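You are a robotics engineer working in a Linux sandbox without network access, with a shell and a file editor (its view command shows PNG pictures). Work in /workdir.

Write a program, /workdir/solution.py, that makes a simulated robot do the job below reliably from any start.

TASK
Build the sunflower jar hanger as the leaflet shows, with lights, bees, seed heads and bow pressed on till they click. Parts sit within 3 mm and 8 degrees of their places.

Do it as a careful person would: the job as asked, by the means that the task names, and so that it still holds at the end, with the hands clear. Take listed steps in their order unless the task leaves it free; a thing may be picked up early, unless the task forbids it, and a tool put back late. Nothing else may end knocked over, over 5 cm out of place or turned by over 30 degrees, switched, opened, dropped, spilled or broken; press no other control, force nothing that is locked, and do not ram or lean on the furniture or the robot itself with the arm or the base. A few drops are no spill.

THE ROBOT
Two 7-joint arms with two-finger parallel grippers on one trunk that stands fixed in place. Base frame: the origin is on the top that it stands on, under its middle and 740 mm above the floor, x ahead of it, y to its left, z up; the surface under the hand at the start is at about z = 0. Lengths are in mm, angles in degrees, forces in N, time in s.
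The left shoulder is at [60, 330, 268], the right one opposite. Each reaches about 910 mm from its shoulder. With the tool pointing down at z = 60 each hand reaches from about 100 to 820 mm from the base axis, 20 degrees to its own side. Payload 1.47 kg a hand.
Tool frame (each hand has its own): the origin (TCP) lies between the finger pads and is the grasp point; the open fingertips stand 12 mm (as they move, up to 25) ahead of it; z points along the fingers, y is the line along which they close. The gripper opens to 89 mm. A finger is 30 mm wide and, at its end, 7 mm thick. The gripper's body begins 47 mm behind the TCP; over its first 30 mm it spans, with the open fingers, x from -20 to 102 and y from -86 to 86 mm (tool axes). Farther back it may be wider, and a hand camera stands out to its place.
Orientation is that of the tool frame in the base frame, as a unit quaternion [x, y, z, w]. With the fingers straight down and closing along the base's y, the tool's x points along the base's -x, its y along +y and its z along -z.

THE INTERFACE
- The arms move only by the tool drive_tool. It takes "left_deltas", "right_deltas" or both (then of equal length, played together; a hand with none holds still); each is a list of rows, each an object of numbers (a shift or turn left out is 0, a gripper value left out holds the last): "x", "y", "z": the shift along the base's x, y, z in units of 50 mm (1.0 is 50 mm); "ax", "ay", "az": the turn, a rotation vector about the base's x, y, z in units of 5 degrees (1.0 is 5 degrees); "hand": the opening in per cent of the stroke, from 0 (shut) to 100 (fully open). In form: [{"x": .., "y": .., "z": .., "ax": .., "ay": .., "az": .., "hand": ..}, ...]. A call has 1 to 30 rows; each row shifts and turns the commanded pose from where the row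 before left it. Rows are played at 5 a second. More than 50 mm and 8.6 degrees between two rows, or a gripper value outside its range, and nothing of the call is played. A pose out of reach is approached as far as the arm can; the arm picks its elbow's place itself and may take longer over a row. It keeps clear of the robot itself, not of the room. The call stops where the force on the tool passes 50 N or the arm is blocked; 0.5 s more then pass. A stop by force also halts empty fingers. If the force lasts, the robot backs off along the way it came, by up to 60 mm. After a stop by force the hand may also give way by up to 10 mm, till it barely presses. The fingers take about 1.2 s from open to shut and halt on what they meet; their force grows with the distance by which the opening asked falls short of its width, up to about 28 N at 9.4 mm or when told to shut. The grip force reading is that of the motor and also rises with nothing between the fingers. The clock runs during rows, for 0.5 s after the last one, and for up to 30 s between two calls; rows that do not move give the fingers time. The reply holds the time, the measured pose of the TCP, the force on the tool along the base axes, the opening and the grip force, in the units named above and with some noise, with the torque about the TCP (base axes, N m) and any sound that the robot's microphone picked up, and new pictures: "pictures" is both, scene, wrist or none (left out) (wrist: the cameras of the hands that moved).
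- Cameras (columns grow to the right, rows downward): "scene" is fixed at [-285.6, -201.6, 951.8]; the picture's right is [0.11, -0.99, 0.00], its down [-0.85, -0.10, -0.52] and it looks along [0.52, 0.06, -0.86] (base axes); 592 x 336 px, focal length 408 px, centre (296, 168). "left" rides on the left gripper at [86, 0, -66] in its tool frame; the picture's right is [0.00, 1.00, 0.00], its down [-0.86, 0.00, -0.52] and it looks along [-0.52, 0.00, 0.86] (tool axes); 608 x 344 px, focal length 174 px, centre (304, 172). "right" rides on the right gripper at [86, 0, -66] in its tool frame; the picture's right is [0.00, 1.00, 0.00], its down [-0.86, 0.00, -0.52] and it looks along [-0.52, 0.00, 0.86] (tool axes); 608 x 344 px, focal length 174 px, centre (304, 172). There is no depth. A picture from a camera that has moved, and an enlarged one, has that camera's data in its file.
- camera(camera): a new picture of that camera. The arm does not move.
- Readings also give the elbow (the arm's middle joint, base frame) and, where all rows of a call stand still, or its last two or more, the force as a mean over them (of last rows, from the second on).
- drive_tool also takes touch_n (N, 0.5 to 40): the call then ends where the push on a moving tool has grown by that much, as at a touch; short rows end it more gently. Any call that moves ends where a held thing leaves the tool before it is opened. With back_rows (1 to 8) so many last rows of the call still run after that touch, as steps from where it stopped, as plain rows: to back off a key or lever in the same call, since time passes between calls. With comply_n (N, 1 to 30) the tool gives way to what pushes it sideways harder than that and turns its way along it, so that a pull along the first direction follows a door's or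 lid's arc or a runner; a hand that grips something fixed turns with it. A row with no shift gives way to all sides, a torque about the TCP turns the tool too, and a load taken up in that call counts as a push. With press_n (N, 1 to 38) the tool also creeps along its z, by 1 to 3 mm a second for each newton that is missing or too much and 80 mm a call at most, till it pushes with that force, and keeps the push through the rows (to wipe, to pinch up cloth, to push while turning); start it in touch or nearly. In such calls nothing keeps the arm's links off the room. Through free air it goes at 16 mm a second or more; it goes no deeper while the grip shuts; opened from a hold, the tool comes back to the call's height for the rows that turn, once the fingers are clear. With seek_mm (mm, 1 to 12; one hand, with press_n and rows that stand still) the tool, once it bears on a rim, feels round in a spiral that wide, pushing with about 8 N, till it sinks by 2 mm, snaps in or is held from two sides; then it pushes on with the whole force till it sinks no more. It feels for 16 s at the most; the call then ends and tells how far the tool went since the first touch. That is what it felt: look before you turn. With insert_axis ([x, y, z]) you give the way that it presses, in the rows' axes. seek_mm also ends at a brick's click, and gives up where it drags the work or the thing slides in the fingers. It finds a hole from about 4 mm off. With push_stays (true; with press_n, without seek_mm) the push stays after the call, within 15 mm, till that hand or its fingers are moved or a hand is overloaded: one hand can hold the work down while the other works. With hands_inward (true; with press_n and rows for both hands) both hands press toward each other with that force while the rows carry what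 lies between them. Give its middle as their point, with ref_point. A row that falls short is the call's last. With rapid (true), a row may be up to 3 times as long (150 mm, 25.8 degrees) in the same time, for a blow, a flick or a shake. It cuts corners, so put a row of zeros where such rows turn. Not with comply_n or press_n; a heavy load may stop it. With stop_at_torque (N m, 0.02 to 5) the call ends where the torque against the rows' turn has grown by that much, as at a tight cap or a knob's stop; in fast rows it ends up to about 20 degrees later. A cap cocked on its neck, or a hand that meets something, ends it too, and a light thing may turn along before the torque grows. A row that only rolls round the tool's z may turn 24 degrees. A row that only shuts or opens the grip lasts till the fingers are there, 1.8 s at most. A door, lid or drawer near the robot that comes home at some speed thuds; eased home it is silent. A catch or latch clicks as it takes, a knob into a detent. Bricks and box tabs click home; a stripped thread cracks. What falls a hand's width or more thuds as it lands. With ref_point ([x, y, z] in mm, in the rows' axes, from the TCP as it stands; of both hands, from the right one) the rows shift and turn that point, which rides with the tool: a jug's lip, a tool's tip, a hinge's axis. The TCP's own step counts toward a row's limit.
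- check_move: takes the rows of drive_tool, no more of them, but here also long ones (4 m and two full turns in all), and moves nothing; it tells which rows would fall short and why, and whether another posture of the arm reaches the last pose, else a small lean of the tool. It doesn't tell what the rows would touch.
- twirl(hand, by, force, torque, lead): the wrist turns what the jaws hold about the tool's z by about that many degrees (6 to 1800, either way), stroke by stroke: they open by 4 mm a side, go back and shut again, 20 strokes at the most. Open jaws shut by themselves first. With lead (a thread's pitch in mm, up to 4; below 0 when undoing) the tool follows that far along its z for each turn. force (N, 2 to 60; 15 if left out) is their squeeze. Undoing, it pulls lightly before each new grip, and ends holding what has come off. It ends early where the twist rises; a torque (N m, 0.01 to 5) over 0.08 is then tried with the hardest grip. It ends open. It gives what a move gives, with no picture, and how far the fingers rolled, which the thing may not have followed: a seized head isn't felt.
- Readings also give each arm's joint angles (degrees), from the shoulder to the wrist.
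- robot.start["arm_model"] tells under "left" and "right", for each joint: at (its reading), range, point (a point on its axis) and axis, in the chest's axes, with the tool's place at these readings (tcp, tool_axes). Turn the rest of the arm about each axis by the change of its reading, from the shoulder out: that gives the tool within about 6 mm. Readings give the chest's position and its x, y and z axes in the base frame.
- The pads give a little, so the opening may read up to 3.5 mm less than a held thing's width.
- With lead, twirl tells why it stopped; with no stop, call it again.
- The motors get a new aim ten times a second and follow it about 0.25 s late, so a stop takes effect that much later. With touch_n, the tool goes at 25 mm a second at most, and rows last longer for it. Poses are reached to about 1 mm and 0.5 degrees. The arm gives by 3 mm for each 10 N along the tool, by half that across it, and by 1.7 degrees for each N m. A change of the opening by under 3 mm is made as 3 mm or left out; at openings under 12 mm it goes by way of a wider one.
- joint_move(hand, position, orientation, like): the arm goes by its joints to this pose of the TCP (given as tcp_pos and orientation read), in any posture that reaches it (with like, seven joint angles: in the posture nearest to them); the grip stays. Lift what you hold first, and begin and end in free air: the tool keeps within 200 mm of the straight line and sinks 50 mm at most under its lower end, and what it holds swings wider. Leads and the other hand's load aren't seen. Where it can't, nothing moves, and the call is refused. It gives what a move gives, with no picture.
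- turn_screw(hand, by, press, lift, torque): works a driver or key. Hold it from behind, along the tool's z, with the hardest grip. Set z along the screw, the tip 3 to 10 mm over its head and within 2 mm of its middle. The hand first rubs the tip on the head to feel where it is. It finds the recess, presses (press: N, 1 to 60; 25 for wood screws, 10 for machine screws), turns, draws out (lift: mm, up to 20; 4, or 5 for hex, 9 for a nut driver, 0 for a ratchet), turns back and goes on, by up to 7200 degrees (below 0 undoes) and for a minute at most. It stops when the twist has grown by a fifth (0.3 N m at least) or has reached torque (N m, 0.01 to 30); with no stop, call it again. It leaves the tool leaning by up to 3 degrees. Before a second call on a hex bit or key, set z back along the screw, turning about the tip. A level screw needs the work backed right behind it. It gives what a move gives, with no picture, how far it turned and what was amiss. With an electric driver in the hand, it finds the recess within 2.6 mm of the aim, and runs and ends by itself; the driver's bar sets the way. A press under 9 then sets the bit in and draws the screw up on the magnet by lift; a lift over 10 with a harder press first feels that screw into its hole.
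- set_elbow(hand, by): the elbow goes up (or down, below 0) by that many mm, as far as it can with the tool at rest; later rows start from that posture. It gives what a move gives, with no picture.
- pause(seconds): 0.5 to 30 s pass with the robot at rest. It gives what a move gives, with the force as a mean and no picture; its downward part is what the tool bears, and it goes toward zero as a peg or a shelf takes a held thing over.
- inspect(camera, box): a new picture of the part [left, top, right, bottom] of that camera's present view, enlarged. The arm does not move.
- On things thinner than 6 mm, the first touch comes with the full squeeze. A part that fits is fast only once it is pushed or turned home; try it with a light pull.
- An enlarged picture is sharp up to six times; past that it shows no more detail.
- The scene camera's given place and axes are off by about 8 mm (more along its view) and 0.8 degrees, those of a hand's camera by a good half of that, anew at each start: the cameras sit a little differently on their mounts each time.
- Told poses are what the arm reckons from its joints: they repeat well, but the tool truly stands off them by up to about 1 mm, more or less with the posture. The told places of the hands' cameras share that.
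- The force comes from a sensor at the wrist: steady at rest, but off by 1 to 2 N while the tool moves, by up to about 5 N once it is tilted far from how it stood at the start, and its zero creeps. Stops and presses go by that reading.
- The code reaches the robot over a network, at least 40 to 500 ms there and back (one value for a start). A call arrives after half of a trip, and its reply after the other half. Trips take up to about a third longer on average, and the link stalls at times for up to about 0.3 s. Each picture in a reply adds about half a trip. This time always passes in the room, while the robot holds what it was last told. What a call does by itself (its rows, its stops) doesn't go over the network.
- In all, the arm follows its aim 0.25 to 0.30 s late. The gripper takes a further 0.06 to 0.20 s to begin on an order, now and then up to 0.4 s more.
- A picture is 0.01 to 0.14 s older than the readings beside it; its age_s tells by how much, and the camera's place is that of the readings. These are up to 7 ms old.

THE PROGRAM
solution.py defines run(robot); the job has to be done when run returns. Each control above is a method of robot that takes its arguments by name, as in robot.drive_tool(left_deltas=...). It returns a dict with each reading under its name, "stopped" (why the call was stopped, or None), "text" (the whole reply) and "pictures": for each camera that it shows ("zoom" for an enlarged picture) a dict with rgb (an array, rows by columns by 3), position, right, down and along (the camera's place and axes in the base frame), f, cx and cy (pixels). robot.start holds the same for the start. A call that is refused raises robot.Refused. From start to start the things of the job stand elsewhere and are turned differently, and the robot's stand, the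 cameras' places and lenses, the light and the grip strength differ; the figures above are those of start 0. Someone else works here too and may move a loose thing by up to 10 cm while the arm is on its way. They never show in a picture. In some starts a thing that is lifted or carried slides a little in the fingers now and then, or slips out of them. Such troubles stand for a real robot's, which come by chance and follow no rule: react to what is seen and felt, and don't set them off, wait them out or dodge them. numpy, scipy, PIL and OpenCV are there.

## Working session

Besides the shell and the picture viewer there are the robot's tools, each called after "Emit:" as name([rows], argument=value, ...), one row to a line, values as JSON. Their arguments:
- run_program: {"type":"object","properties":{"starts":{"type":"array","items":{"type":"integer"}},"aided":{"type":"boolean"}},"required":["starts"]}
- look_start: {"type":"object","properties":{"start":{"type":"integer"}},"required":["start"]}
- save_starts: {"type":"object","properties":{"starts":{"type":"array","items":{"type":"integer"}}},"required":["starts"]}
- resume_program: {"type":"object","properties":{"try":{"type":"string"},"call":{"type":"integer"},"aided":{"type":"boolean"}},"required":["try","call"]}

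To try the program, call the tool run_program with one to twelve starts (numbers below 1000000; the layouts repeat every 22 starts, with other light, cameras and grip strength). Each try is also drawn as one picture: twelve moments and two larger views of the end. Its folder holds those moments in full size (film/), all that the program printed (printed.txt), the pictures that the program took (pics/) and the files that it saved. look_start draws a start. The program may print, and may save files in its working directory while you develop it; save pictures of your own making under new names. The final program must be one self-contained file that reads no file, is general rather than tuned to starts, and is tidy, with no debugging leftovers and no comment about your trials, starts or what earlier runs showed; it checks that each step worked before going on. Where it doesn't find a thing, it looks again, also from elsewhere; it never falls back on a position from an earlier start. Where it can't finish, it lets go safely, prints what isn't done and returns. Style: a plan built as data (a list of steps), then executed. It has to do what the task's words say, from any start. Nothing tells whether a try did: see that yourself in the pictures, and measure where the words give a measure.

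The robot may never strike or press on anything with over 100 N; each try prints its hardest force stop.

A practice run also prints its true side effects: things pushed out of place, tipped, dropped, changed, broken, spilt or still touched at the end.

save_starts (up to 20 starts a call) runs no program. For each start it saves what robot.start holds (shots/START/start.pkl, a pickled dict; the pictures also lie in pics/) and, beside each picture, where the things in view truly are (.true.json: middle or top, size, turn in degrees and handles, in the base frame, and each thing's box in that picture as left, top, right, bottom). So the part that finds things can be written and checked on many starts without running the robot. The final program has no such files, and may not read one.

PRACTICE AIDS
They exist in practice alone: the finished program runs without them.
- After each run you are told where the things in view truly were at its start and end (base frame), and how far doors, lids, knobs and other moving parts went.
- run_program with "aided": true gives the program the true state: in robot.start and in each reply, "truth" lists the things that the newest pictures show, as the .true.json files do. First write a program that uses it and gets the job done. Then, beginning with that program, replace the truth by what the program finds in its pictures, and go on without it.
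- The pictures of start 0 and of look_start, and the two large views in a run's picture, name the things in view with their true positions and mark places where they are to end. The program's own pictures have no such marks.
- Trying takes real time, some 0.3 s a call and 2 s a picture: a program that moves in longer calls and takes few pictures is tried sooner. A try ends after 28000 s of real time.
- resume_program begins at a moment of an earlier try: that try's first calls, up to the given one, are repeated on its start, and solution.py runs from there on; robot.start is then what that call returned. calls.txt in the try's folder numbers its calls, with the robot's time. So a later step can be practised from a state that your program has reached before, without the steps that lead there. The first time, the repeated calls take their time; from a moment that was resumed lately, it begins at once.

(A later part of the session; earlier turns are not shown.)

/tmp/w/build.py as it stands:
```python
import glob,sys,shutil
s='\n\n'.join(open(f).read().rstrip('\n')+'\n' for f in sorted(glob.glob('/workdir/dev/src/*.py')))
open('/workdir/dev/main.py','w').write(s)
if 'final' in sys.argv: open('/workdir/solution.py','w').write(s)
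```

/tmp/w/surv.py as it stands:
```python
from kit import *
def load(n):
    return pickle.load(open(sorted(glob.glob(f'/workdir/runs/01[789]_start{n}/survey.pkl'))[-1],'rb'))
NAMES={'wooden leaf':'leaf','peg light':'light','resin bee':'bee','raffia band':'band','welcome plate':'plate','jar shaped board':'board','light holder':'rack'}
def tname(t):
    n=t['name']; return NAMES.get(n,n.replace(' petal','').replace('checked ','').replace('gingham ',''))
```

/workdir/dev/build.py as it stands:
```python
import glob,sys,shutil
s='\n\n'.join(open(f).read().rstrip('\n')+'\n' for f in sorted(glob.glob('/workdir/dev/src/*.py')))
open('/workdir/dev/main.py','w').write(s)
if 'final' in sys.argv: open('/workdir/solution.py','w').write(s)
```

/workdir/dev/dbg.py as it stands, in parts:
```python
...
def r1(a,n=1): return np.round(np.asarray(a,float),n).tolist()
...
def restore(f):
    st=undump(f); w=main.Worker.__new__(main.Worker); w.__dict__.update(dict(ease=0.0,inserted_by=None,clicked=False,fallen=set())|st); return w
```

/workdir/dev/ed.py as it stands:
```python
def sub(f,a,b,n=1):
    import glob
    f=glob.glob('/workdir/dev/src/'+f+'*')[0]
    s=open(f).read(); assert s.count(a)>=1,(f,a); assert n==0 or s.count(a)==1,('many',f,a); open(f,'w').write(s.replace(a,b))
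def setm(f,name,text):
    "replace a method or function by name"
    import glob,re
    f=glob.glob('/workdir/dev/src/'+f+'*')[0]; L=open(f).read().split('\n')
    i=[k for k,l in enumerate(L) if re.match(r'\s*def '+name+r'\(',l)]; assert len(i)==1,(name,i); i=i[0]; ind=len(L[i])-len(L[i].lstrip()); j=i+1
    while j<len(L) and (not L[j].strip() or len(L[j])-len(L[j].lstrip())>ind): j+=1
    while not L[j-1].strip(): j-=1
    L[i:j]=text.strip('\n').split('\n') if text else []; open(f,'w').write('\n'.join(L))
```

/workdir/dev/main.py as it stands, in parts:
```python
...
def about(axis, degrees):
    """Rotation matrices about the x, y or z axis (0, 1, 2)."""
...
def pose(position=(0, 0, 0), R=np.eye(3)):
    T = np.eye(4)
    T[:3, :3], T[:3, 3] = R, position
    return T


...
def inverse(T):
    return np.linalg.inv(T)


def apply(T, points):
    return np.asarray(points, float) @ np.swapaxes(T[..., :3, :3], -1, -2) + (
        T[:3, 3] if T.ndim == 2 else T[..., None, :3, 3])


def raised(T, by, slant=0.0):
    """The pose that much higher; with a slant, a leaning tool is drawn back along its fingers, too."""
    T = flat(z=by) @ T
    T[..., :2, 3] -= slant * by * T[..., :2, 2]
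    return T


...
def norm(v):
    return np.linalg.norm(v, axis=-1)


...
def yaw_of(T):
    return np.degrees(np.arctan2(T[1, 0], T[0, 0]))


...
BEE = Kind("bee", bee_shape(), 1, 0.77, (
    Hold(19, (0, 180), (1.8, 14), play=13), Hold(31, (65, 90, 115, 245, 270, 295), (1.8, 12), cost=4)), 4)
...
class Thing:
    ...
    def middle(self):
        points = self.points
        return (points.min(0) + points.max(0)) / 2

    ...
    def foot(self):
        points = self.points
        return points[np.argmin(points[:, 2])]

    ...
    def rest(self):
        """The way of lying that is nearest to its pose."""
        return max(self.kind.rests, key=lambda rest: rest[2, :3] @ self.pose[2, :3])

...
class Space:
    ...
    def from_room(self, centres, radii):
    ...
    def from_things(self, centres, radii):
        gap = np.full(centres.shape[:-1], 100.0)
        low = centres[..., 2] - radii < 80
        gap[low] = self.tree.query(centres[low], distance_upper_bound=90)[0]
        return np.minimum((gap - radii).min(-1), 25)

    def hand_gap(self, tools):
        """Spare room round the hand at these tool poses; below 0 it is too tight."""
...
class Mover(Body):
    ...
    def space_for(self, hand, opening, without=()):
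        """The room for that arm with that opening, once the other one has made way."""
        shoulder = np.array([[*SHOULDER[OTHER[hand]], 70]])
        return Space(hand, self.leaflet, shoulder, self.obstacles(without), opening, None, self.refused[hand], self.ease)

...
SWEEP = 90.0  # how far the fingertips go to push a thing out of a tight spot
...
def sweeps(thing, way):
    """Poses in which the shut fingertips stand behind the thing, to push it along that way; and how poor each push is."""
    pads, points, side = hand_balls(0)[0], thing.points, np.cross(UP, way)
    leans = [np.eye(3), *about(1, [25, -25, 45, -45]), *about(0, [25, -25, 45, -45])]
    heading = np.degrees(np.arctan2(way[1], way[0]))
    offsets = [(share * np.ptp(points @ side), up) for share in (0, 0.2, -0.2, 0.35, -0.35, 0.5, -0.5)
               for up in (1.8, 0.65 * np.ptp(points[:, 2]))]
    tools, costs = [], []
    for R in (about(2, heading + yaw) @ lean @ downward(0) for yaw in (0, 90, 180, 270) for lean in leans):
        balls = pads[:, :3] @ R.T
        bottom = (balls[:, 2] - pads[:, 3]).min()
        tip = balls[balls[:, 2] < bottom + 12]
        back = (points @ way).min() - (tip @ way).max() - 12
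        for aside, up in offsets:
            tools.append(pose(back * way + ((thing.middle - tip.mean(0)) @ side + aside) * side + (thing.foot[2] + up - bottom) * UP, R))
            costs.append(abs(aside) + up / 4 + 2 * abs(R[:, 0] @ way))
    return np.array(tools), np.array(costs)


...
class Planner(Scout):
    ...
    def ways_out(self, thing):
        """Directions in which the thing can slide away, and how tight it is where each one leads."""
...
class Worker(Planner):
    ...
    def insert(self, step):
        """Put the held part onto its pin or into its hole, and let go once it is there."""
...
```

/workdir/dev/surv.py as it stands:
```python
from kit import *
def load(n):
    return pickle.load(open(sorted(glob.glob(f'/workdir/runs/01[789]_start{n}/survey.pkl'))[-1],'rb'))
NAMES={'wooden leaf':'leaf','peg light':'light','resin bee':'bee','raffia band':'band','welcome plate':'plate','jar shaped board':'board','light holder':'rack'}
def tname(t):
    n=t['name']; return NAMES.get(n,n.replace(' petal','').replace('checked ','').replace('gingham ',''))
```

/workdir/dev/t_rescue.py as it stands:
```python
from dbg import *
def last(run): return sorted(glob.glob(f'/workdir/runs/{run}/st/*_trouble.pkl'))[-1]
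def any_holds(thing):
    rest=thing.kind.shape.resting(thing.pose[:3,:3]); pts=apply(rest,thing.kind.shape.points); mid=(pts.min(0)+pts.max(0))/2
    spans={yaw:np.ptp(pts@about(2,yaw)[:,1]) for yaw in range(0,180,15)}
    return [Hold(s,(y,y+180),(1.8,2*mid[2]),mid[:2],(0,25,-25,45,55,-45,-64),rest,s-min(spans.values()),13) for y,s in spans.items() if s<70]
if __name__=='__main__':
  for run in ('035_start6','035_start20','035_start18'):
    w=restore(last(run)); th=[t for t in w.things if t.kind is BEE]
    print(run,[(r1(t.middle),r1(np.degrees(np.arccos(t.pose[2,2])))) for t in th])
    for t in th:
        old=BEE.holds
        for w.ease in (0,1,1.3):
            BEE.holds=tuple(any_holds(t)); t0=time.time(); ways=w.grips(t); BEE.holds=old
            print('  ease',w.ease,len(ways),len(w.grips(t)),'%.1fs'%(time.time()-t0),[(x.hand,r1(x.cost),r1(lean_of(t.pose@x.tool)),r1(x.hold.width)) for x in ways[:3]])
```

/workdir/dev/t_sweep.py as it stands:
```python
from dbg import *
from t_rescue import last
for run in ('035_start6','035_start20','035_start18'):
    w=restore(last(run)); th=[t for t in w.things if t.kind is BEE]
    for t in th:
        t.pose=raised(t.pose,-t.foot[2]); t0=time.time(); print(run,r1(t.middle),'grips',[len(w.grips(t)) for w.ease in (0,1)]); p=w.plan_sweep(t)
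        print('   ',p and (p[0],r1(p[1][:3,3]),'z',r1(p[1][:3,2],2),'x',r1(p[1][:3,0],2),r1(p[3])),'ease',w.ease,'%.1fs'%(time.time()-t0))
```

```bash
cd /workdir; cut -c1-220 runs/037_start20/trace.txt; echo "/workdir/runs/035_start18/st/0603_trouble.pkl 1" > dev/resume.txt; ls runs/035_start18/st | grep -E "state|trouble" | tail -8
```

```text
[0 604s] STEP bee 3 real 0
[0 604s]  plan bee 3 cpu0 None
[17 611s]   stock [128.0, -555.0] 444.0 cpu8 found ['large orange ring[311.0, -718.0]', 'large yellow ring[208.0, -376.0]', 'small orange ring[455.0, -709.0]', 'small yellow ring[403.0, -592.0]', 'red seed head[375.0, -4
[17 611s]  plan bee 3 cpu0 None
[22 625s]   board q0.94 n 1 moved [0.2, 0.8, 0.2] [0.02, -0.02, -0.0]
[34 625s]   stock [285.0, -164.0] 444.0 cpu12 found ['rack[382.0, 160.0]', 'large yellow ring[208.0, -376.0]', 'brown seed head[468.0, -364.0]', 'bee[55.0, -22.0]', 'light[486.0, 4.0]', 'light[418.0, 3.0]', 'light[472.0,
[34 625s]  plan bee 3 cpu2 None
[34 625s]   SWEEP bee@[55.2, -21.7, 7.4] y-111.9 l0.0 ('left', [49.5, -63.5, 30.5], 'z', [-0.61, 0.35, -0.71], [45.0, 77.9, 0.0]) ease 1.3 cpu5
[62 678s]   stock [96.0, 15.0] 444.0 cpu11 found ['rack[382.0, 158.0]', 'large yellow ring[207.0, -376.0]', 'bee[61.0, 32.0]', 'bow[215.0, 324.0]', 'light[485.0, 2.0]', 'light[472.0, 59.0]', 'light[418.0, 2.0]'] unk 56 k
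[62 678s]  plan bee 3 cpu1 None
[62 678s]   SWEEP bee@[60.9, 31.9, 7.4] y82.5 l0.0 ('right', [52.7, 70.4, 22.7], 'z', [-0.61, -0.35, -0.71], [45.0, -77.9, 0.0]) ease 1.3 cpu4
[89 727s]   stock [83.0, -7.0] 444.0 cpu8 found ['bee@[94.8, -38.2, 7.4] y35.4 l0.0 T[96.0, -37.0, 7.0] y-144.0 tilt180 z[0.0, 15.0]', 'bow@[213.7, 325.3, 8.2] y-49.6 l0.0 '] unk 92 known 14
[89 727s]  plan bee 3 cpu0 bee@[94.8, -38.2, 7.4] y35.4 l0.0 right c8.4 tilt64 open 31 ease 0.0  -> [155.0, 34.0]
[95 742s]   stock [95.0, -38.0] 71.0 cpu2 found ['bee@[94.9, -37.9, 7.4] y35.9 l0.0 T[96.0, -37.0, 7.0] y-144.0 tilt180 z[0.0, 15.0]'] unk 0 known 14
[101 752s]   picked w 16.9
[108 760s]   stock [155.0, 26.0] 120 cpu0 found [] unk 0 known 13
[110 766s]   lower F 2 left -0.3 off [-0.3, 0.0] F [0.1, 0.0, 0.3]
[129 775s]   stock [156.0, 15.0] 444.0 cpu9 found ['rack[381.0, 159.0]', 'large yellow ring[208.0, -378.0]', 'bee[126.0, 32.0]', 'bow[214.0, 323.0]', 'light[485.0, 3.0]', 'light[472.0, 60.0]', 'light[418.0, 2.0]'] unk 29
[129 775s]  plan bee 3 cpu0 bee@[125.6, 31.7, 9.6] y153.9 l90.0 left c7.7 tilt0 open 43 ease 0.0  -> [176.0, 51.0]
[139 800s]   stock [126.0, 32.0] 71.0 cpu2 found ['bee@[126.1, 32.5, 9.6] y150.7 l90.0 T[124.0, 31.0, 9.0] y-26.0 tilt90 z[-3.0, 20.0]'] unk 0 known 14
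[139 800s] PRINT bee 3: there is no room for the fingers round the bee
[139 800s] TROUBLE Trouble there is no room for the fingers round the bee
[139 800s]  plan bee 3 cpu1 bee@[126.1, 32.5, 9.6] y150.7 l90.0 left c4.6 tilt20 open 27 ease 0.0  -> [185.0, 45.0]
[146 810s]   stock [126.0, 32.0] 71.0 cpu2 found ['bee@[126.9, 31.1, 9.6] y152.7 l90.0 T[124.0, 31.0, 9.0] y-26.0 tilt90 z[-3.0, 20.0]'] unk 0 known 14
[152 821s]   picked w 14.8
[156 823s]   stock [183.0, 41.0] 120 cpu0 found [] unk 0 known 13
[158 828s]   lower F 2 left 0.0 off [0.7, -0.3] F [0.2, 0.5, -0.3]
[161 832s]  plan bee 3 cpu0 bee@[183.1, 41.0, 9.6] y150.0 l90.0 left c5.1 tilt20 open 43 ease 0.0  -> [257.0, 52.0]
[167 838s]   stock [183.0, 41.0] 71.0 cpu2 found ['bee@[181.7, 40.3, 9.6] y146.3 l90.0 T[180.0, 39.0, 9.0] y-30.0 tilt90 z[-3.0, 20.0]'] unk 0 known 14
[173 849s]   picked w 31.7
[178 855s]   stock [260.0, 53.0] 120 cpu0 found [] unk 0 known 13
[180 860s]   lower F 2 left -0.2 off [-0.3, -0.4] F [0.3, 2.5, 2.5]
[199 869s]   stock [245.0, 46.0] 444.0 cpu7 found ['rack[383.0, 159.0]', 'large yellow ring[208.0, -377.0]', 'light[487.0, 3.0]', 'light[446.0, 298.0]', 'light[473.0, 59.0]', 'light[419.0, 2.0]', 'light[586.0, 302.0]', '
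[199 869s]  plan bee 3 cpu0 bee@[252.7, 48.3, 7.4] y-75.6 l0.0 left c2.6 tilt0 open 31 ease 0.0  
[205 883s]   stock [253.0, 48.0] 71.0 cpu1 found ['bee@[252.7, 49.0, 7.4] y-75.2 l0.0 T[252.0, 49.0, 7.0] y105.0 tilt0 z[0.0, 15.0]'] unk 0 known 14
[211 893s]   picked w 18.7
[216 898s]   held q1.09 n 1 moved [-0.0, 0.4, 0.1, 0.1, 0.2, 0.2] w 18.7 bee@[160.7, -74.8, 37.4] y173.6 l0.5 T[161.0, -75.0, 37.0] y-6.0 tilt1 z[30.0, 45.0]
[217 898s]   board q1.02 n 1 moved [1.2, -0.1, 0.0] [-0.03, 0.03, -0.07]
[220 903s]   lower F 4 left 1.1 off [0.3, -0.0] F [0.2, 0.4, 0.6]
[220 903s]   in True at [0.3, -0.0, 1.1]
[223 904s]   sits bee 3 True q1.02 rel [-0.5, 0.4, 1.3, 0.4, -0.1, 0.0] bee@[162.2, -75.5, 20.8] y173.7 l0.5 T[162.0, -76.0, 21.0] y-6.0 tilt0 z[13.0, 28.0]
[225 907s]   pressplan left tilt0 ease 0.0
[228 914s]   lower F 3 left 1.6 off [0.4, -0.8] F [0.4, 0.8, 0.9]
[232 919s]   PRESS bee 3 left clicks 1 maxF 15
[236 922s]   board q1.03 n 1 moved [0.1, -0.2, -0.0] [-0.01, -0.01, -0.04]
[237 922s]   CHECK bee 3 True q1.07 rel [-0.0, 0.0, 0.1, 0.0, -0.2, 0.0] bee@[161.8, -75.4, 19.6] y173.6 l0.3 T[162.0, -75.0, 20.0] y-6.0 tilt0 z[12.0, 27.0]
[242 926s]   board q0.99 n 1 moved [-0.8, -0.9, 0.2] [0.01, -0.01, -0.08]
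[253 926s]   stock [286.0, -164.0] 444.0 cpu13 found ['large yellow ring[208.0, -377.0]', 'red seed head[374.0, -464.0]', 'brown seed head[468.0, -366.0]', 'light[486.0, 2.0]', 'light[419.0, 1.0]', 'light[473.0, 59.0]'] 
[255 946s] PRINT The jar hanger is built.
[255 946s] END real 338
0450_state.pkl
0489_state.pkl
0504_trouble.pkl
0584_state.pkl
0603_trouble.pkl
0837_trouble.pkl
1040_trouble.pkl
1241_trouble.pkl
```

Emit:
resume_program(try="035_start18", call=603, aided=true)

```text
start 18: the program ran to its end; ended at 1316 s after 336 calls; force stops 0; side effects: none; picture: runs/038_start18/film.png
truly, at the start (base frame, mm): jar shaped board middle [316.0, 270.0, 27.0], turned -174.0 degrees; wooden leaf middle [102.0, 30.0, 5.0], turned 110.0 degrees; wooden leaf middle [615.0, -112.0, 5.0], turned 127.0 degrees; wooden leaf middle [479.0, 38.0, 5.0], turned -113.0 degrees; large orange petal ring middle [378.0, 63.0, 6.0], turned 159.0 degrees; large yellow petal ring middle [427.0, -58.0, 6.0], turned -173.0 degrees; small orange petal ring middle [319.0, -255.0, 6.0], turned 144.0 degrees; small yellow petal ring middle [474.0, -163.0, 6.0], turned 72.0 degrees; raffia band middle [314.0, 430.0, 6.0], turned -86.0 degrees; welcome plate middle [211.0, 507.0, 5.0], turned -15.0 degrees; peg light middle [538.0, 464.0, 6.0], turned -12.0 degrees; peg light middle [541.0, 521.0, 6.0], turned -23.0 degrees; peg light middle [434.0, 481.0, 6.0], turned 154.0 degrees; peg light middle [249.0, 628.0, 6.0], turned -174.0 degrees; peg light middle [222.0, 519.0, 15.0], turned 46.0 degrees; resin bee middle [440.0, 669.0, 7.0], turned 127.0 degrees
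truly, at the end (base frame, mm): jar shaped board middle [334.0, 271.0, 27.0], turned -173.0 degrees; wooden leaf middle [204.0, 233.0, 17.0], turned -111.0 degrees; wooden leaf middle [266.0, 199.0, 17.0], turned -153.0 degrees; wooden leaf middle [285.0, 324.0, 17.0], turned -158.0 degrees; large orange petal ring middle [378.0, 63.0, 6.0], turned 159.0 degrees; large yellow petal ring middle [427.0, -58.0, 6.0], turned -173.0 degrees; small orange petal ring middle [319.0, -255.0, 6.0], turned 144.0 degrees; small yellow petal ring middle [474.0, -163.0, 6.0], turned 72.0 degrees; raffia band middle [463.0, 287.0, 18.0], turned -173.0 degrees; welcome plate middle [401.0, 332.0, 17.0], turned -83.0 degrees; peg light middle [538.0, 464.0, 6.0], turned -12.0 degrees; peg light middle [541.0, 521.0, 6.0], turned -23.0 degrees; peg light middle [434.0, 481.0, 6.0], turned 154.0 degrees; peg light middle [249.0, 628.0, 6.0], turned -174.0 degrees; peg light middle [95.0, 538.0, 17.0], turned 105.0 degrees; resin bee middle [183.0, 329.0, 20.0], turned 7.0 degrees
```

```bash
cd /workdir; cut -c1-260 runs/038_start18/trace.txt
```

```text
[0 824s] STEP bee 3 real 0
[5 828s] PRINT bee 3: the bee can't be made out in the fingers
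[5 828s] TROUBLE Trouble the bee can't be made out in the fingers
[11 836s] PRINT bee 3: the bee can't be made out in the fingers
[11 836s] TROUBLE Trouble the bee can't be made out in the fingers
[16 842s]   stock [275.0, 509.0] 120 cpu0 found [] unk 0 known 12
[18 848s]   lower F 2 left -1.7 off [0.5, 0.1] F [0.8, 1.0, -0.7]
[21 852s]  plan bee 3 cpu0 bee@[274.7, 508.7, 7.4] y-120.0 l0.0 left c12.0 tilt27 open 31 ease 0.0  
[26 855s]   stock [275.0, 509.0] 71.0 cpu0 found [] unk 0 known 12
[26 855s] PRINT bee 3: the bee isn't where it was
[26 855s] TROUBLE Trouble the bee isn't where it was
[42 861s]   stock [275.0, 509.0] 444.0 cpu8 found ['rack[383.0, 561.0]', 'bow[399.0, 762.0]', 'bee[153.0, 365.0]', 'light[95.0, 537.0]', 'light[541.0, 522.0]', 'light[249.0, 628.0]', 'light[435.0, 482.0]'] unk 6 known 14
[42 861s]  plan bee 3 cpu2 None
[60 882s]   stock [608.0, -330.0] 444.0 cpu7 found ['large yellow ring[426.0, -58.0]', 'small orange ring[319.0, -256.0]', 'small yellow ring[474.0, -164.0]', 'brown seed head[385.0, -160.0]'] unk 0 known 14
[60 882s]  plan bee 3 cpu2 None
[76 899s]   stock [275.0, 509.0] 444.0 cpu8 found ['rack[383.0, 561.0]', 'bow[398.0, 762.0]', 'bee[153.0, 365.0]', 'light[94.0, 537.0]', 'light[538.0, 466.0]', 'light[540.0, 522.0]', 'light[248.0, 629.0]', 'light[434.0, 482.0]'] unk 0 known 14
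[76 899s]  plan bee 3 cpu2 None
[76 899s]   SWEEP bee@[152.6, 364.8, 9.6] y-124.2 l90.0 ('left', [168.8, 330.3, 36.5], 'z', [-0.41, -0.11, -0.91], [-23.3, 86.9, 0.0]) ease 1.3 cpu4
[96 933s]   stock [155.0, 418.0] 444.0 cpu7 found ['bow[398.0, 761.0]', 'bee[152.0, 364.0]', 'light[94.0, 537.0]', 'light[248.0, 628.0]'] unk 9 known 14
[96 933s]  plan bee 3 cpu2 None
[96 933s]   SWEEP bee@[151.7, 363.6, 9.6] y-123.9 l90.0 ('right', [167.9, 329.0, 36.5], 'z', [-0.41, -0.11, -0.91], [-23.3, 86.9, 0.0]) ease 1.3 cpu5
[121 973s]   stock [140.0, 407.0] 444.0 cpu8 found ['rack[383.0, 561.0]', 'large orange ring[379.0, 65.0]', 'bee[152.0, 365.0]', 'light[434.0, 482.0]', 'light[248.0, 629.0]', 'light[94.0, 538.0]'] unk 563 known 14
[121 973s]  plan bee 3 cpu2 None
[121 973s]   SWEEP bee@[151.9, 364.6, 9.6] y-123.4 l90.0 ('left', [168.2, 329.9, 36.5], 'z', [-0.41, -0.11, -0.91], [-23.3, 86.9, 0.0]) ease 1.3 cpu4
[145 1013s]   stock [155.0, 418.0] 444.0 cpu10 found ['rack[384.0, 561.0]', 'bow[399.0, 763.0]', 'bee[153.0, 365.0]', 'light[435.0, 483.0]', 'light[539.0, 466.0]', 'light[95.0, 538.0]', 'light[542.0, 523.0]'] unk 679 known 14
[145 1013s]  plan bee 3 cpu2 None
[145 1013s]   SWEEP bee@[152.6, 364.7, 9.6] y-123.7 l90.0 ('left', [174.0, 331.5, 33.4], 'z', [-0.68, -0.18, -0.71], [-23.3, 86.9, 0.0]) ease 1.3 cpu5
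[167 1051s]   stock [141.0, 408.0] 444.0 cpu5 found ['bee[146.0, 374.0]', 'light[540.0, 465.0]', 'light[95.0, 537.0]', 'light[436.0, 482.0]', 'light[249.0, 629.0]'] unk 9 known 14
[167 1051s]  plan bee 3 cpu2 None
[167 1051s]   SWEEP bee@[145.5, 374.3, 9.6] y-124.9 l90.0 ('left', [173.4, 350.4, 33.4], 'z', [-0.61, -0.35, -0.71], [-45.0, 77.9, 0.0]) ease 1.3 cpu4
[187 1084s]   stock [125.0, 418.0] 444.0 cpu5 found ['bee[141.0, 376.0]', 'light[94.0, 537.0]', 'light[248.0, 628.0]'] unk 6 known 14
[187 1084s]  plan bee 3 cpu2 None
[187 1084s]   SWEEP bee@[141.2, 376.1, 9.6] y-126.9 l90.0 ('left', [171.4, 363.1, 33.4], 'z', [-0.5, -0.5, -0.71], [-63.6, 63.6, 0.0]) ease 1.3 cpu5
[208 1120s]   stock [109.0, 408.0] 444.0 cpu8 found ['rack[383.0, 561.0]', 'bee[81.0, 430.0]', 'light[435.0, 482.0]', 'light[249.0, 629.0]', 'light[95.0, 538.0]'] unk 557 known 14
[208 1120s]  plan bee 3 cpu1 bee@[81.0, 430.4, 9.6] y-131.4 l90.0 left c13.8 tilt64 open 27 ease 0.0  -> [275.0, 479.0]
[216 1143s]   stock [81.0, 430.0] 71.0 cpu2 found ['bee@[80.8, 430.3, 9.6] y-130.5 l90.0 T[78.0, 432.0, 9.0] y48.0 tilt90 z[-3.0, 20.0]'] unk 0 known 14
[222 1155s]   picked w 14.8
[226 1158s]   stock [277.0, 483.0] 120 cpu0 found [] unk 0 known 13
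[228 1165s]   lower F 2 left 0.4 off [0.6, 0.3] F [1.9, -1.6, 0.9]
[231 1168s]  plan bee 3 cpu0 bee@[277.3, 483.2, 9.6] y150.0 l90.0 left c9.0 tilt64 open 43 ease 0.0  -> [280.0, 471.0]
[237 1174s]   stock [277.0, 483.0] 71.0 cpu2 found ['bee@[280.1, 484.4, 9.6] y151.0 l90.0 T[280.0, 487.0, 9.0] y-31.0 tilt90 z[-3.0, 20.0]'] unk 0 known 14
[243 1186s]   picked w 31.5
[248 1192s]   stock [280.0, 469.0] 120 cpu0 found [] unk 0 known 13
[250 1198s]   lower F 2 left -0.5 off [0.0, -0.4] F [-0.6, -0.6, -0.4]
[268 1209s]   stock [275.0, 479.0] 444.0 cpu8 found ['rack[384.0, 560.0]', 'large orange ring[381.0, 60.0]', 'bow[399.0, 761.0]', 'light[95.0, 536.0]', 'light[540.0, 464.0]', 'light[249.0, 627.0]', 'light[436.0, 481.0]', 'light[542.0, 521.0]', 'bee[280.0, 472.
[268 1209s]  plan bee 3 cpu0 bee@[279.6, 471.6, 7.4] y45.0 l0.0 left c17.8 tilt27 open 31 ease 0.0  
[275 1228s]   stock [280.0, 472.0] 71.0 cpu1 found ['bee@[280.5, 474.5, 7.4] y44.7 l0.0 T[279.0, 472.0, 7.0] y-136.0 tilt0 z[0.0, 15.0]'] unk 0 known 14
[281 1239s]   picked w 18.8
[288 1249s]   held q0.99 n 1 moved [0.1, 0.1, -0.7, 0.4, 0.1, 0.1] w 18.8 bee@[183.7, 329.0, 37.5] y-173.1 l0.3 T[184.0, 330.0, 37.0] y7.0 tilt0 z[30.0, 45.0]
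[289 1249s]   board q1.04 n 1 moved [-0.6, -0.2, 0.5] [0.13, -0.12, 0.36]
[292 1254s]   lower F 4 left 1.3 off [-0.2, -0.8] F [1.0, -0.2, -0.9]
[292 1254s]   in True at [-0.2, -0.8, 1.3]
[295 1256s]   sits bee 3 True q0.87 rel [-0.3, 0.2, 1.4, -0.0, 0.2, 0.2] bee@[182.8, 328.6, 21.1] y-172.4 l0.4 T[183.0, 329.0, 21.0] y7.0 tilt0 z[13.0, 28.0]
[297 1260s]   pressplan right tilt22 ease 0.0
[304 1276s]   lower F 3 left 1.0 off [-0.0, -0.2] F [1.0, -0.4, 1.1]
[309 1284s]   PRESS bee 3 right clicks 1 maxF 29
[312 1285s]   board q0.89 n 1 moved [1.1, 0.3, -0.4] [-0.04, 0.1, -0.31]
[313 1285s]   CHECK bee 3 True q1.06 rel [0.2, -0.3, -0.3, -0.4, -0.2, 0.3] bee@[183.4, 329.2, 19.1] y-172.7 l0.5 T[183.0, 329.0, 20.0] y7.0 tilt0 z[12.0, 27.0]
[322 1299s]   board q0.95 n 1 moved [-1.0, -0.7, -0.1] [-0.05, 0.03, 0.23]
[333 1299s]   stock [326.0, 268.0] 444.0 cpu10 found ['rack[381.0, 560.0]', 'large orange ring[379.0, 63.0]', 'large yellow ring[428.0, -58.0]', 'light[93.0, 536.0]', 'light[247.0, 627.0]', 'light[433.0, 481.0]', 'light[536.0, 465.0]', 'light[539.0, 521.0]'] u
[335 1316s] PRINT The jar hanger is built.
[335 1316s] END real 533
```

```bash
cd /workdir; sed -n 76,84p runs/038_start18/log.txt | cut -c1-330; echo; sed -n 147,156p runs/038_start18/log.txt | cut -c1-330; echo; sed -n 168,176p runs/038_start18/log.txt | cut -c1-330
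```

```text
76 None inspect {'camera': 'left', 'box': [353, 258, 505, 344]}  
77 918.0 drive_tool {'left_deltas': (1, {})} [314.0, 508.9, 276.8] q [-68.0, -12.0, 39.7, 118.8, -7.7, 97.7, 150.1] F [1.0, -0.4, -0.2] w 0.0  
78 920.3 joint_move {'hand': 'left', 'position': [168.8, 330.3, 96.5], 'like': [-34.1, -50.4, 32.2, 173.8, 23.3, 80.0, 77.4]} [168.5, 330.3, 96.2] q [-33.0, -49.7, 30.8, 173.9, 22.5, 79.6, 78.0] F [1.2, 0.4, -0.2] w 0.0  
79 922.8 drive_tool {'left_deltas': (4, {'x': 0.003, 'y': -0.0, 'z': -0.347, 'ax': 0.012, 'ay': -0.01, 'az': 0.008}), 'touch_n': 6} [168.7, 330.5, 61.9] q [-32.9, -42.0, 34.5, 176.8, 25.7, 68.8, 78.7] F [0.9, 0.5, -0.4] w 0.0  
80 925.5 drive_tool {'left_deltas': (10, {'x': 0.0, 'y': -0.0, 'z': -0.056, 'ax': -0.002, 'ay': 0.001, 'az': -0.001}), 'touch_n': 4} [168.7, 330.5, 41.7] q [-29.7, -34.2, 31.6, 178.0, 23.8, 60.3, 81.5] F [1.0, 0.2, 0.0] w 0.0  
81 926.3 drive_tool {'left_deltas': (23, {'x': -0.02, 'y': 0.076}), 'touch_n': 6} [168.8, 330.5, 41.7] q [-29.7, -34.2, 31.6, 178.0, 23.8, 60.3, 81.5] F [0.8, 0.2, 0.1] w 0.0  
82 927.8 drive_tool {'left_deltas': (4, {'z': 0.3})} [169.2, 330.1, 101.7] q [-28.9, -49.7, 25.8, 173.8, 19.3, 79.8, 81.2] F [1.0, 0.3, 0.1] w 0.0  
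83 930.1 joint_move {'hand': 'left', 'position': [189.5, 398.5, 269.1], 'like': [-9.1, -47.6, 6.8, 148.8, -13.0, 104.1, 144.0]} [189.2, 398.6, 269.6] q [-9.3, -47.7, 6.9, 148.8, -12.9, 104.1, 143.8] F [0.9, -0.8, 0.5] w 0.0  
84 932.1 drive_tool {'left_deltas': (1, {'hand': 100.0})} [189.2, 398.5, 269.5] q [-9.4, -47.7, 6.9, 148.8, -12.9, 104.1, 143.8] F [0.8, -0.2, 0.5] w 88.8  

147 1035.7 joint_move {'hand': 'left', 'position': [174.0, 331.5, 93.4], 'like': [-76.2, -37.3, 71.5, 158.8, 27.9, 87.7, -114.3]} [173.4, 331.1, 93.5] q [-72.6, -32.4, 67.8, 159.3, 24.7, 85.5, -110.1] F [2.5, 0.4, -0.1] w 0.0  
148 1038.2 drive_tool {'left_deltas': (4, {'x': 0.006, 'y': 0.004, 'z': -0.351, 'ax': -0.02, 'ay': -0.022, 'az': 0.023}), 'touch_n': 6} [174.3, 332.1, 58.9] q [-81.6, -24.0, 77.8, 160.6, 24.2, 75.4, -107.2] F [1.7, 0.0, -0.3] w 0.0  
149 1040.8 drive_tool {'left_deltas': (10, {'x': -0.001, 'y': -0.001, 'z': -0.057, 'ax': 0.005, 'ay': 0.004, 'az': 0.003}), 'touch_n': 4} [174.1, 331.2, 33.2] q [-95.8, -18.1, 92.3, 161.0, 23.0, 67.8, -104.2] F [1.8, -0.5, -0.9] w 0.0  
150 1043.4 drive_tool {'left_deltas': (23, {'x': -0.02, 'y': 0.076}), 'touch_n': 6} [167.0, 358.9, 33.7] q [-101.0, -18.5, 91.5, 161.4, 18.9, 66.8, -107.0] F [2.1, -1.0, 3.2] w 0.0 stopped in row 9 (left hand): the force on the tool changed by as much 
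151 1044.8 drive_tool {'left_deltas': (4, {'z': 0.3})} [167.8, 357.9, 93.1] q [-77.2, -32.1, 66.6, 159.9, 21.0, 83.4, -113.2] F [1.8, -0.2, -1.2] w 0.0  
152 1047.9 joint_move {'hand': 'left', 'position': [191.0, 495.0, 252.8], 'like': [-71.8, -59.8, 14.0, 155.3, 12.3, 82.8, -6.0]} [190.9, 494.3, 252.8] q [-69.2, -59.7, 12.3, 155.6, 10.8, 82.4, -4.1] F [-0.2, 0.1, -1.5] w 0.0  
153 1050.0 drive_tool {'left_deltas': (1, {'hand': 100.0})} [190.9, 494.2, 252.4] q [-69.2, -59.6, 12.3, 155.6, 10.8, 82.4, -4.2] F [-0.3, 0.0, -1.4] w 88.5  
154 1051.1 pause {'seconds': 0.5}  
155 None camera {'camera': 'left'}  
156 None inspect {'camera': 'left', 'box': [0, 0, 152, 86]}  

168 1067.4 drive_tool {'left_deltas': (1, {})} [190.9, 494.2, 252.3] q [-69.2, -59.6, 12.4, 155.6, 10.8, 82.3, -4.2] F [-0.5, 0.1, -1.4] w 0.0  
169 1069.8 joint_move {'hand': 'left', 'position': [173.4, 350.4, 93.4], 'like': [-88.6, -37.1, 71.1, 158.9, 29.0, 88.3, 67.5]} [173.0, 350.1, 93.5] q [-87.0, -34.4, 69.1, 159.2, 27.5, 87.1, 69.5] F [2.2, 0.4, -1.0] w 0.0  
170 1072.2 drive_tool {'left_deltas': (4, {'x': 0.004, 'y': 0.003, 'z': -0.351, 'ax': 0.024, 'ay': -0.014, 'az': -0.015}), 'touch_n': 6} [174.1, 350.3, 58.1] q [-94.9, -26.8, 79.5, 160.5, 28.0, 77.0, 72.2] F [1.8, 0.0, -1.0] w 0.0  
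171 1074.9 drive_tool {'left_deltas': (10, {'x': -0.002, 'y': 0.0, 'z': -0.055, 'ax': -0.001, 'ay': 0.008, 'az': 0.008}), 'touch_n': 4} [173.0, 350.4, 34.3] q [-106.6, -22.1, 91.9, 160.7, 27.8, 70.2, 74.2] F [1.6, 0.3, -1.1] w 0.0  
172 1076.8 drive_tool {'left_deltas': (23, {'x': -0.039, 'y': 0.068}), 'touch_n': 6} [163.9, 364.5, 35.3] q [-109.0, -23.4, 91.2, 161.2, 26.3, 70.0, 71.7] F [1.6, 0.2, 3.1] w 0.0 stopped in row 6 (left hand): the force on the tool changed by as much 
173 1078.3 drive_tool {'left_deltas': (4, {'z': 0.3})} [164.5, 364.5, 93.7] q [-88.3, -34.4, 67.6, 160.0, 25.1, 85.8, 67.9] F [1.7, 0.2, -0.8] w 0.0  
174 1080.7 joint_move {'hand': 'left', 'position': [159.5, 398.4, 269.1], 'like': [-15.2, -55.8, 10.8, 152.4, -11.4, 106.7, 138.0]} [159.5, 398.7, 269.3] q [-17.1, -56.3, 11.8, 152.5, -10.9, 106.4, 136.6] F [0.6, -1.0, -0.5] w 0.0  
175 1082.8 drive_tool {'left_deltas': (1, {'hand': 100.0})} [159.9, 398.5, 269.2] q [-17.2, -56.2, 12.0, 152.5, -10.9, 106.2, 136.6] F [2.1, 0.0, -0.7] w 88.8  
176 1084.0 pause {'seconds': 0.5}  
```

```bash
cd /workdir/dev; cat > /tmp/t6.py <<'E'
import sys; sys.path.insert(0,'/workdir/dev')
from dbg import *
from t_rescue import last
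w=restore(last('035_start6')); t=[t for t in w.things if t.kind is BEE][0]; t.pose=raised(t.pose,-t.foot[2])
print(r1(t.middle), r1(apply(inverse(w.leaflet),t.middle)), yaw_of(w.leaflet), [ (o.kind.name,r1(o.middle[:2],0)) for o in w.things if norm(o.middle-t.middle)<200], len(w.clutter), r1(w.clutter[norm(w.clutter-t.middle)<120][:5]))
w.ease=1.3
for way,tight in w.ways_out(t):
    tools,poor=sweeps(t,way); sp=w.space_for('left',0,(t,))
    g=np.min([sp.hand_gap(pose(far*way)@tools) for far in np.linspace(0,SWEEP,7)],0); k=np.argmax(g)
    g0=sp.hand_gap(tools)
    print(r1(way,2),'tight %.1f'%tight,'best gap %.1f'%g.max(),'n free',(g>0).sum(),'start-only %.1f'%g0.max(), r1(tools[k,:3,2],2), r1(tools[k,:3,3]))
E
python3 /tmp/t6.py; ls /workdir/runs/035_start6/ov | tail -5
```

```text
[622.4, 34.9, 7.4] [106.9, 225.9, 7.4] -0.7740727404644114 [('bee', [622.0, 35.0]), ('light', [434.0, 20.0]), ('light', [506.0, 89.0])] 941 []
[0.5, 0.87, 0.0] tight 4.5 best gap -19.8 n free 0 start-only -12.1 [0.61, -0.35, -0.71] [586.3, 11.6, 30.5]
[0.26, 0.97, 0.0] tight 4.0 best gap -14.1 n free 0 start-only -14.1 [-0.18, -0.68, -0.71] [605.9, 20.5, 22.7]
[0.0, 1.0, 0.0] tight 3.7 best gap -12.7 n free 0 start-only -12.7 [-0.0, -0.71, -0.71] [636.4, 13.0, 28.4]
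[-0.26, 0.97, 0.0] tight 3.4 best gap -9.9 n free 0 start-only -9.9 [0.18, -0.68, -0.71] [642.3, 19.4, 28.4]
[-0.5, 0.87, 0.0] tight 3.4 best gap -9.9 n free 0 start-only -9.9 [0.35, -0.61, -0.71] [635.0, 25.9, 22.7]
[-0.71, 0.71, 0.0] tight 4.8 best gap -8.8 n free 0 start-only -8.8 [0.5, -0.5, -0.71] [644.3, 35.3, 22.7]
[-0.87, 0.5, 0.0] tight 4.7 best gap -9.9 n free 0 start-only -9.9 [0.61, -0.35, -0.71] [639.3, 32.1, 30.5]
[-0.97, 0.26, 0.0] tight 5.4 best gap -6.1 n free 0 start-only -6.1 [-0.11, -0.41, -0.91] [653.3, 43.4, 29.3]
[-1.0, 0.0, 0.0] tight 7.3 best gap -0.1 n free 0 start-only 0.2 [-0.0, -0.71, -0.71] [659.9, 58.5, 22.7]
[-0.97, -0.26, 0.0] tight 7.0 best gap -7.2 n free 0 start-only 17.1 [0.18, -0.68, -0.71] [655.6, 60.7, 22.7]
[-0.87, -0.5, 0.0] tight 6.8 best gap -9.9 n free 0 start-only 20.1 [0.35, -0.61, -0.71] [647.2, 71.0, 22.7]
[-0.71, -0.71, 0.0] tight 6.7 best gap -17.8 n free 0 start-only 20.1 [0.5, -0.5, -0.71] [635.1, 66.4, 36.2]
1090_stock.jpg
1105_stock.jpg
1126_stock.jpg
1135_stock.jpg
1146_stock.jpg
```

```bash
cd /workdir/dev; cat >> /tmp/t6.py <<'E'
way=np.array([-1.,0,0]); tools,poor=sweeps(t,way); sp=w.space_for('left',0,(t,))
g=np.min([sp.hand_gap(pose(far*way)@tools) for far in np.linspace(0,SWEEP,7)],0)
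for k in np.argsort(-g)[:8]:
    T=tools[k][None]; pads,rest=apply(T,sp.pads[:,:3]),apply(T,sp.rest[:,:3])
    print('%.1f'%g[k],'poor %.1f'%poor[k],r1(T[0,:3,3]),'z',r1(T[0,:3,2],2),'x',r1(T[0,:3,0],2),'padsroom',r1(sp.from_room(pads,sp.pads[:,3])),'restroom',r1(sp.from_room(rest,sp.rest[:,3])),'things',r1(sp.from_things(pads,sp.pads[:,3])),r1(sp.from_things(rest,sp.rest[:,3])), 'low',r1((rest[...,2]-sp.rest[:,3]).min()))
print(r1(apply(inverse(w.leaflet),t.points).min(0)),r1(apply(inverse(w.leaflet),t.points).max(0)))
E
python3 /tmp/t6.py | tail -9; grep -n "TRUE\|leaflet" /workdir/runs/035_start6/trace.txt | head; grep -n "bee@\[62" /workdir/runs/035_start6/trace.txt | cut -c1-250| tail -3
```

```text
-0.1 poor 13.9 [659.9, 58.5, 22.7] z [-0.0, -0.71, -0.71] x [-1.0, 0.0, -0.0] padsroom [14.8] restroom [2.7] things [25.0] [25.0] low 14.4
-0.1 poor 15.8 [659.9, 58.5, 30.5] z [-0.0, -0.71, -0.71] x [-1.0, 0.0, -0.0] padsroom [14.8] restroom [2.7] things [25.0] [25.0] low 22.2
-0.1 poor 12.4 [659.9, 55.1, 30.5] z [-0.0, -0.71, -0.71] x [-1.0, 0.0, -0.0] padsroom [11.4] restroom [2.7] things [25.0] [25.0] low 22.2
-0.1 poor 10.4 [659.9, 55.1, 22.7] z [-0.0, -0.71, -0.71] x [-1.0, 0.0, -0.0] padsroom [11.4] restroom [2.7] things [25.0] [25.0] low 14.4
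-0.1 poor 9.0 [659.9, 51.7, 30.5] z [-0.0, -0.71, -0.71] x [-1.0, 0.0, -0.0] padsroom [8.0] restroom [2.7] things [25.0] [25.0] low 22.2
-0.1 poor 7.0 [659.9, 51.7, 22.7] z [-0.0, -0.71, -0.71] x [-1.0, 0.0, -0.0] padsroom [8.0] restroom [2.7] things [25.0] [25.0] low 14.4
-1.0 poor 13.8 [651.9, 53.0, 36.2] z [-0.0, -0.71, -0.71] x [0.0, 0.71, -0.71] padsroom [3.6] restroom [11.6] things [25.0] [25.0] low 5.5
-1.2 poor 11.9 [651.9, 49.2, 29.3] z [-0.0, -0.42, -0.91] x [0.0, 0.91, -0.42] padsroom [3.4] restroom [9.8] things [25.0] [25.0] low 33.7
[93.0, 214.3, 0.0] [120.8, 237.4, 14.7]
1:[61 55s] bearings leaflet [512.5, -189.4] -0.8 board@[361.0, -210.3, 26.5] y-90.8 l0.0 T[361.0, -200.0, 27.0] y-91.0 tilt0 z[0.0, 53.0] cpu8
```

View /workdir/runs/035_start6/film.png

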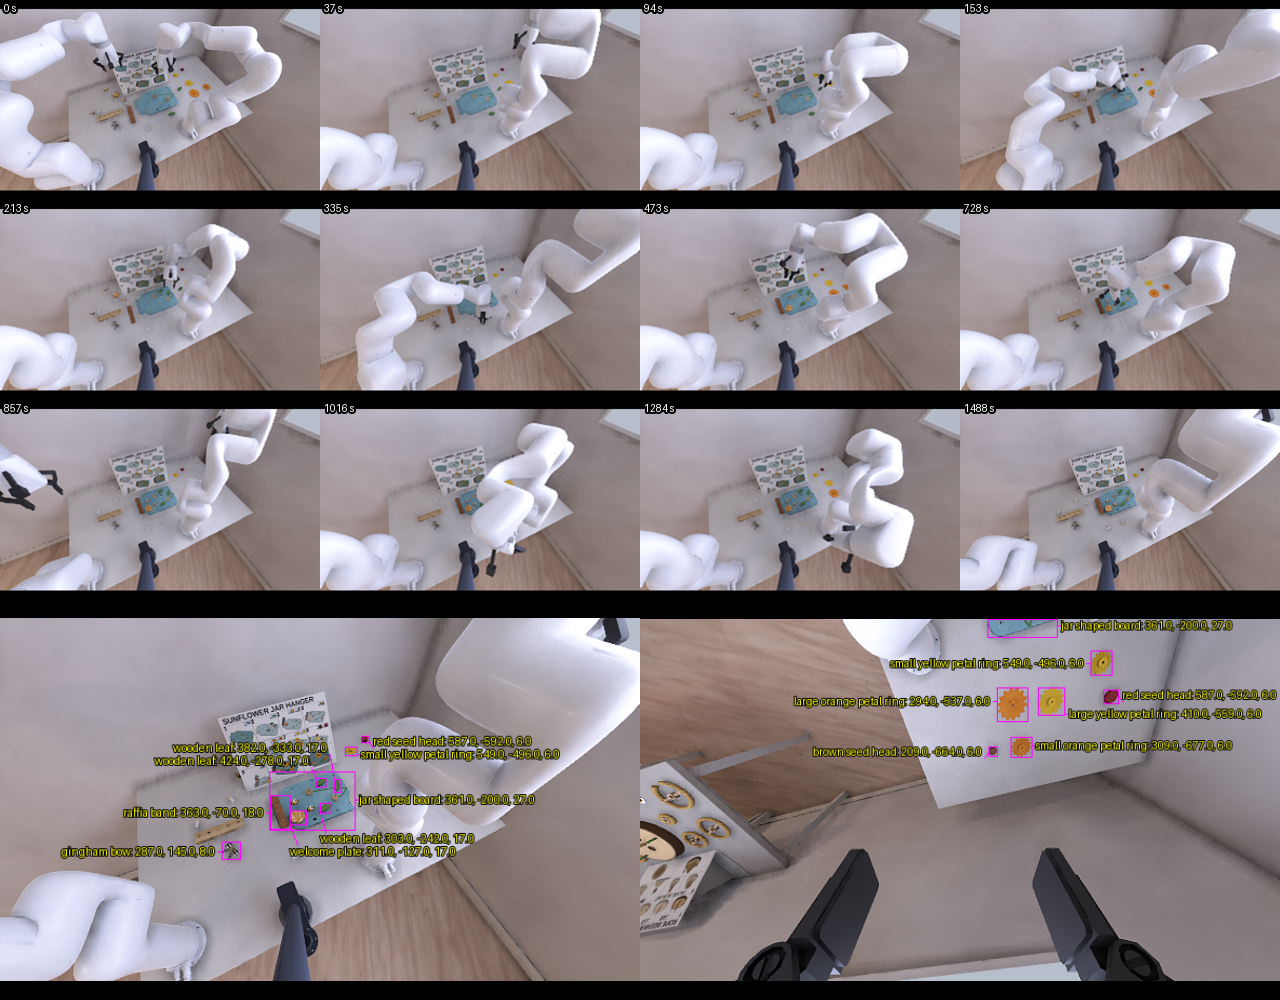

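```bash
cd /workdir/dev; python3 - <<'E'
from ed import *
sub('80','''    leans = [np.eye(3), *about(1, [25, -25, 45, -45]), *about(0, [25, -25, 45, -45])]
''','''    slopes = (0, 25, -25, 45, -45)
    leans = [about(0, a) @ about(1, b) for a in slopes for b in slopes if abs(a * b) < 45 * 45]
''')
E
cd ..; python3 dev/build.py; cd dev; python3 t_sweep.py; cd ..; echo "/workdir/runs/035_start6/st/0563_state.pkl 1" > dev/resume.txt; awk -F'[][ ]' '$2+0>=540 && $2+0<=660' runs/035_start6/trace.txt | cut -c1-160
```

```text
035_start6 [622.4, 34.9, 7.4] grips [0, 0]
    ('left', [653.1, 51.6, 24.8], 'z', [0.42, -0.64, -0.64], 'x', [-0.91, -0.3, -0.3], [-90.0, 0.0, 0.0]) ease 1.3 11.6s
035_start20 [58.9, -20.9, 13.5] grips [0, 0]
    ('right', [87.6, 20.1, 24.8], 'z', [-0.73, -0.24, -0.64], 'x', [-0.05, 0.95, -0.3], [-23.3, -86.9, 0.0]) ease 1.3 13.7s
035_start18 [147.5, 363.0, 9.5] grips [0, 0]
    ('left', [179.3, 332.1, 35.4], 'z', [-0.77, 0.05, -0.64], 'x', [-0.19, 0.93, 0.3], [-45.0, 77.9, 0.0]) ease 1.3 9.1s
[541 704s]   held q1.04 n 1 moved [-0.6, 0.3, -0.1, 0.0, 0.0, 0.7] w 18.9 bee@[322.0, -187.1, 36.5] y-91.6 l0.6 T[322.0, -186.0, 37.0] y88.0 tilt0 z[29.0, 44.0]
[542 704s]   board q1.04 n 1 moved [-0.3, -0.3, -0.1] [0.01, -0.02, -0.0]
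[545 709s]   lower F 4 left 1.4 off [0.4, -0.1] F [-0.2, 0.4, 0.4]
[545 709s]   in True at [0.4, -0.1, 1.4]
[548 710s]   sits bee 2 True q1.03 rel [-0.3, 0.4, 1.5, -0.1, 0.4, -0.2] bee@[322.0, -187.4, 20.6] y-91.0 l0.4 T[322.0, -187.0, 21.0] y89.0 tilt0 z[13.0, 28.0]
[550 713s]   pressplan right tilt0 ease 0.0
[553 719s]   lower F 3 left 1.5 off [0.3, 0.0] F [0.1, 0.2, 0.0]
[558 726s]   PRESS bee 2 right clicks 1 maxF 28
[562 729s]   board q1.02 n 1 moved [0.1, 0.2, -0.1] [-0.02, 0.01, 0.0]
[563 729s]   CHECK bee 2 True q1.02 rel [-0.3, -0.0, 0.5, 0.0, 0.3, -0.2] bee@[321.7, -187.2, 19.5] y-91.0 l0.3 T[321.0, -187.0, 20.0] y89.0 tilt0 z[12.0, 27.0]
[563 729s] STEP bee 3 real 760
[563 729s]  plan bee 3 cpu2 None
[580 741s]   stock [139.0, 276.0] 444.0 cpu6 found ['bow@[289.7, 142.3, 8.2] y111.2 l0.0 ', 'light@[171.7, -68.6, 6.2] y-85.8 l89.0 T[171.0, -68.0, 6.0] y-180.0
[580 741s]  plan bee 3 cpu2 None
[594 759s]   stock [-25.0, -712.0] 444.0 cpu7 found ['large orange ring[294.0, -538.0]', 'small orange ring[309.0, -678.0]', 'brown seed head[210.0, -664.0]'] u
[594 759s]  plan bee 3 cpu2 None
[607 774s]   stock [574.0, -810.0] 444.0 cpu3 found ['large yellow ring@[410.7, -560.5, 6.0] y11.5 l0.0 T[410.0, -559.0, 6.0] y-117.0 tilt0 z[0.0, 12.0]', 'smal
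[607 774s]  plan bee 3 cpu2 None
[623 790s]   stock [707.0, 148.0] 444.0 cpu3 found ['light@[505.9, 89.3, 6.2] y26.1 l89.0 T[506.0, 91.0, 6.0] y117.0 tilt89 z[-3.0, 16.0]'] unk 80 known 14
[623 790s]  plan bee 3 cpu2 None
[635 804s]   stock [-10.0, 398.0] 444.0 cpu5 found [] unk 612 known 14
[635 804s]  plan bee 3 cpu2 None
[654 822s]   stock [-48.0, -232.0] 444.0 cpu11 found ['light@[173.7, -178.6, 6.2] y149.4 l89.0 T[172.0, -178.0, 6.0] y57.0 tilt89 z[-2.0, 15.0]', 'light@[171.3,
[654 822s]  plan bee 3 cpu2 None
```

Emit:
resume_program(try="035_start6", call=563, aided=true)

```text
start 6: the program ran to its end; ended at 1131 s after 307 calls; force stops 0; side effects: none; picture: runs/039_start6/film.png
truly, at the start (base frame, mm): jar shaped board middle [361.0, -200.0, 27.0], turned -91.0 degrees; wooden leaf middle [200.0, -271.0, 5.0], turned 79.0 degrees; wooden leaf middle [386.0, -447.0, 5.0], turned -72.0 degrees; large orange petal ring middle [294.0, -537.0, 6.0], turned -92.0 degrees; large yellow petal ring middle [410.0, -559.0, 6.0], turned -117.0 degrees; small orange petal ring middle [309.0, -677.0, 6.0], turned -16.0 degrees; small yellow petal ring middle [549.0, -496.0, 6.0], turned -87.0 degrees; raffia band middle [325.0, 13.0, 6.0], turned -92.0 degrees; welcome plate middle [556.0, 77.0, 5.0], turned -101.0 degrees; peg light middle [557.0, 84.0, 15.0], turned 45.0 degrees; peg light middle [433.0, 19.0, 6.0], turned 133.0 degrees; peg light middle [506.0, 91.0, 6.0], turned 117.0 degrees; peg light middle [451.0, 236.0, 6.0], turned 74.0 degrees; resin bee middle [478.0, 30.0, 7.0], turned -96.0 degrees; resin bee middle [647.0, 146.0, 7.0], turned 95.0 degrees; resin bee middle [456.0, 281.0, 7.0], turned 66.0 degrees
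truly, at the end (base frame, mm): jar shaped board middle [361.0, -200.0, 27.0], turned -91.0 degrees; wooden leaf middle [424.0, -278.0, 17.0], turned 109.0 degrees; wooden leaf middle [381.0, -333.0, 17.0], turned -28.0 degrees; wooden leaf middle [302.0, -243.0, 17.0], turned -75.0 degrees; large orange petal ring middle [294.0, -537.0, 6.0], turned -92.0 degrees; large yellow petal ring middle [410.0, -559.0, 6.0], turned -117.0 degrees; small orange petal ring middle [309.0, -677.0, 6.0], turned -16.0 degrees; small yellow petal ring middle [549.0, -496.0, 6.0], turned -87.0 degrees; raffia band middle [362.0, -70.0, 18.0], turned -91.0 degrees; welcome plate middle [310.0, -127.0, 17.0], turned -1.0 degrees; peg light middle [172.0, -179.0, 6.0], turned 45.0 degrees; peg light middle [171.0, -68.0, 6.0], turned -180.0 degrees; resin bee middle [321.0, -187.0, 20.0], turned 90.0 degrees; resin bee middle [283.0, -342.0, 20.0], turned 89.0 degrees; resin bee middle [376.0, -139.0, 20.0], turned 90.0 degrees; red seed head middle [587.0, -592.0, 6.0], turned 67.0 degrees
```

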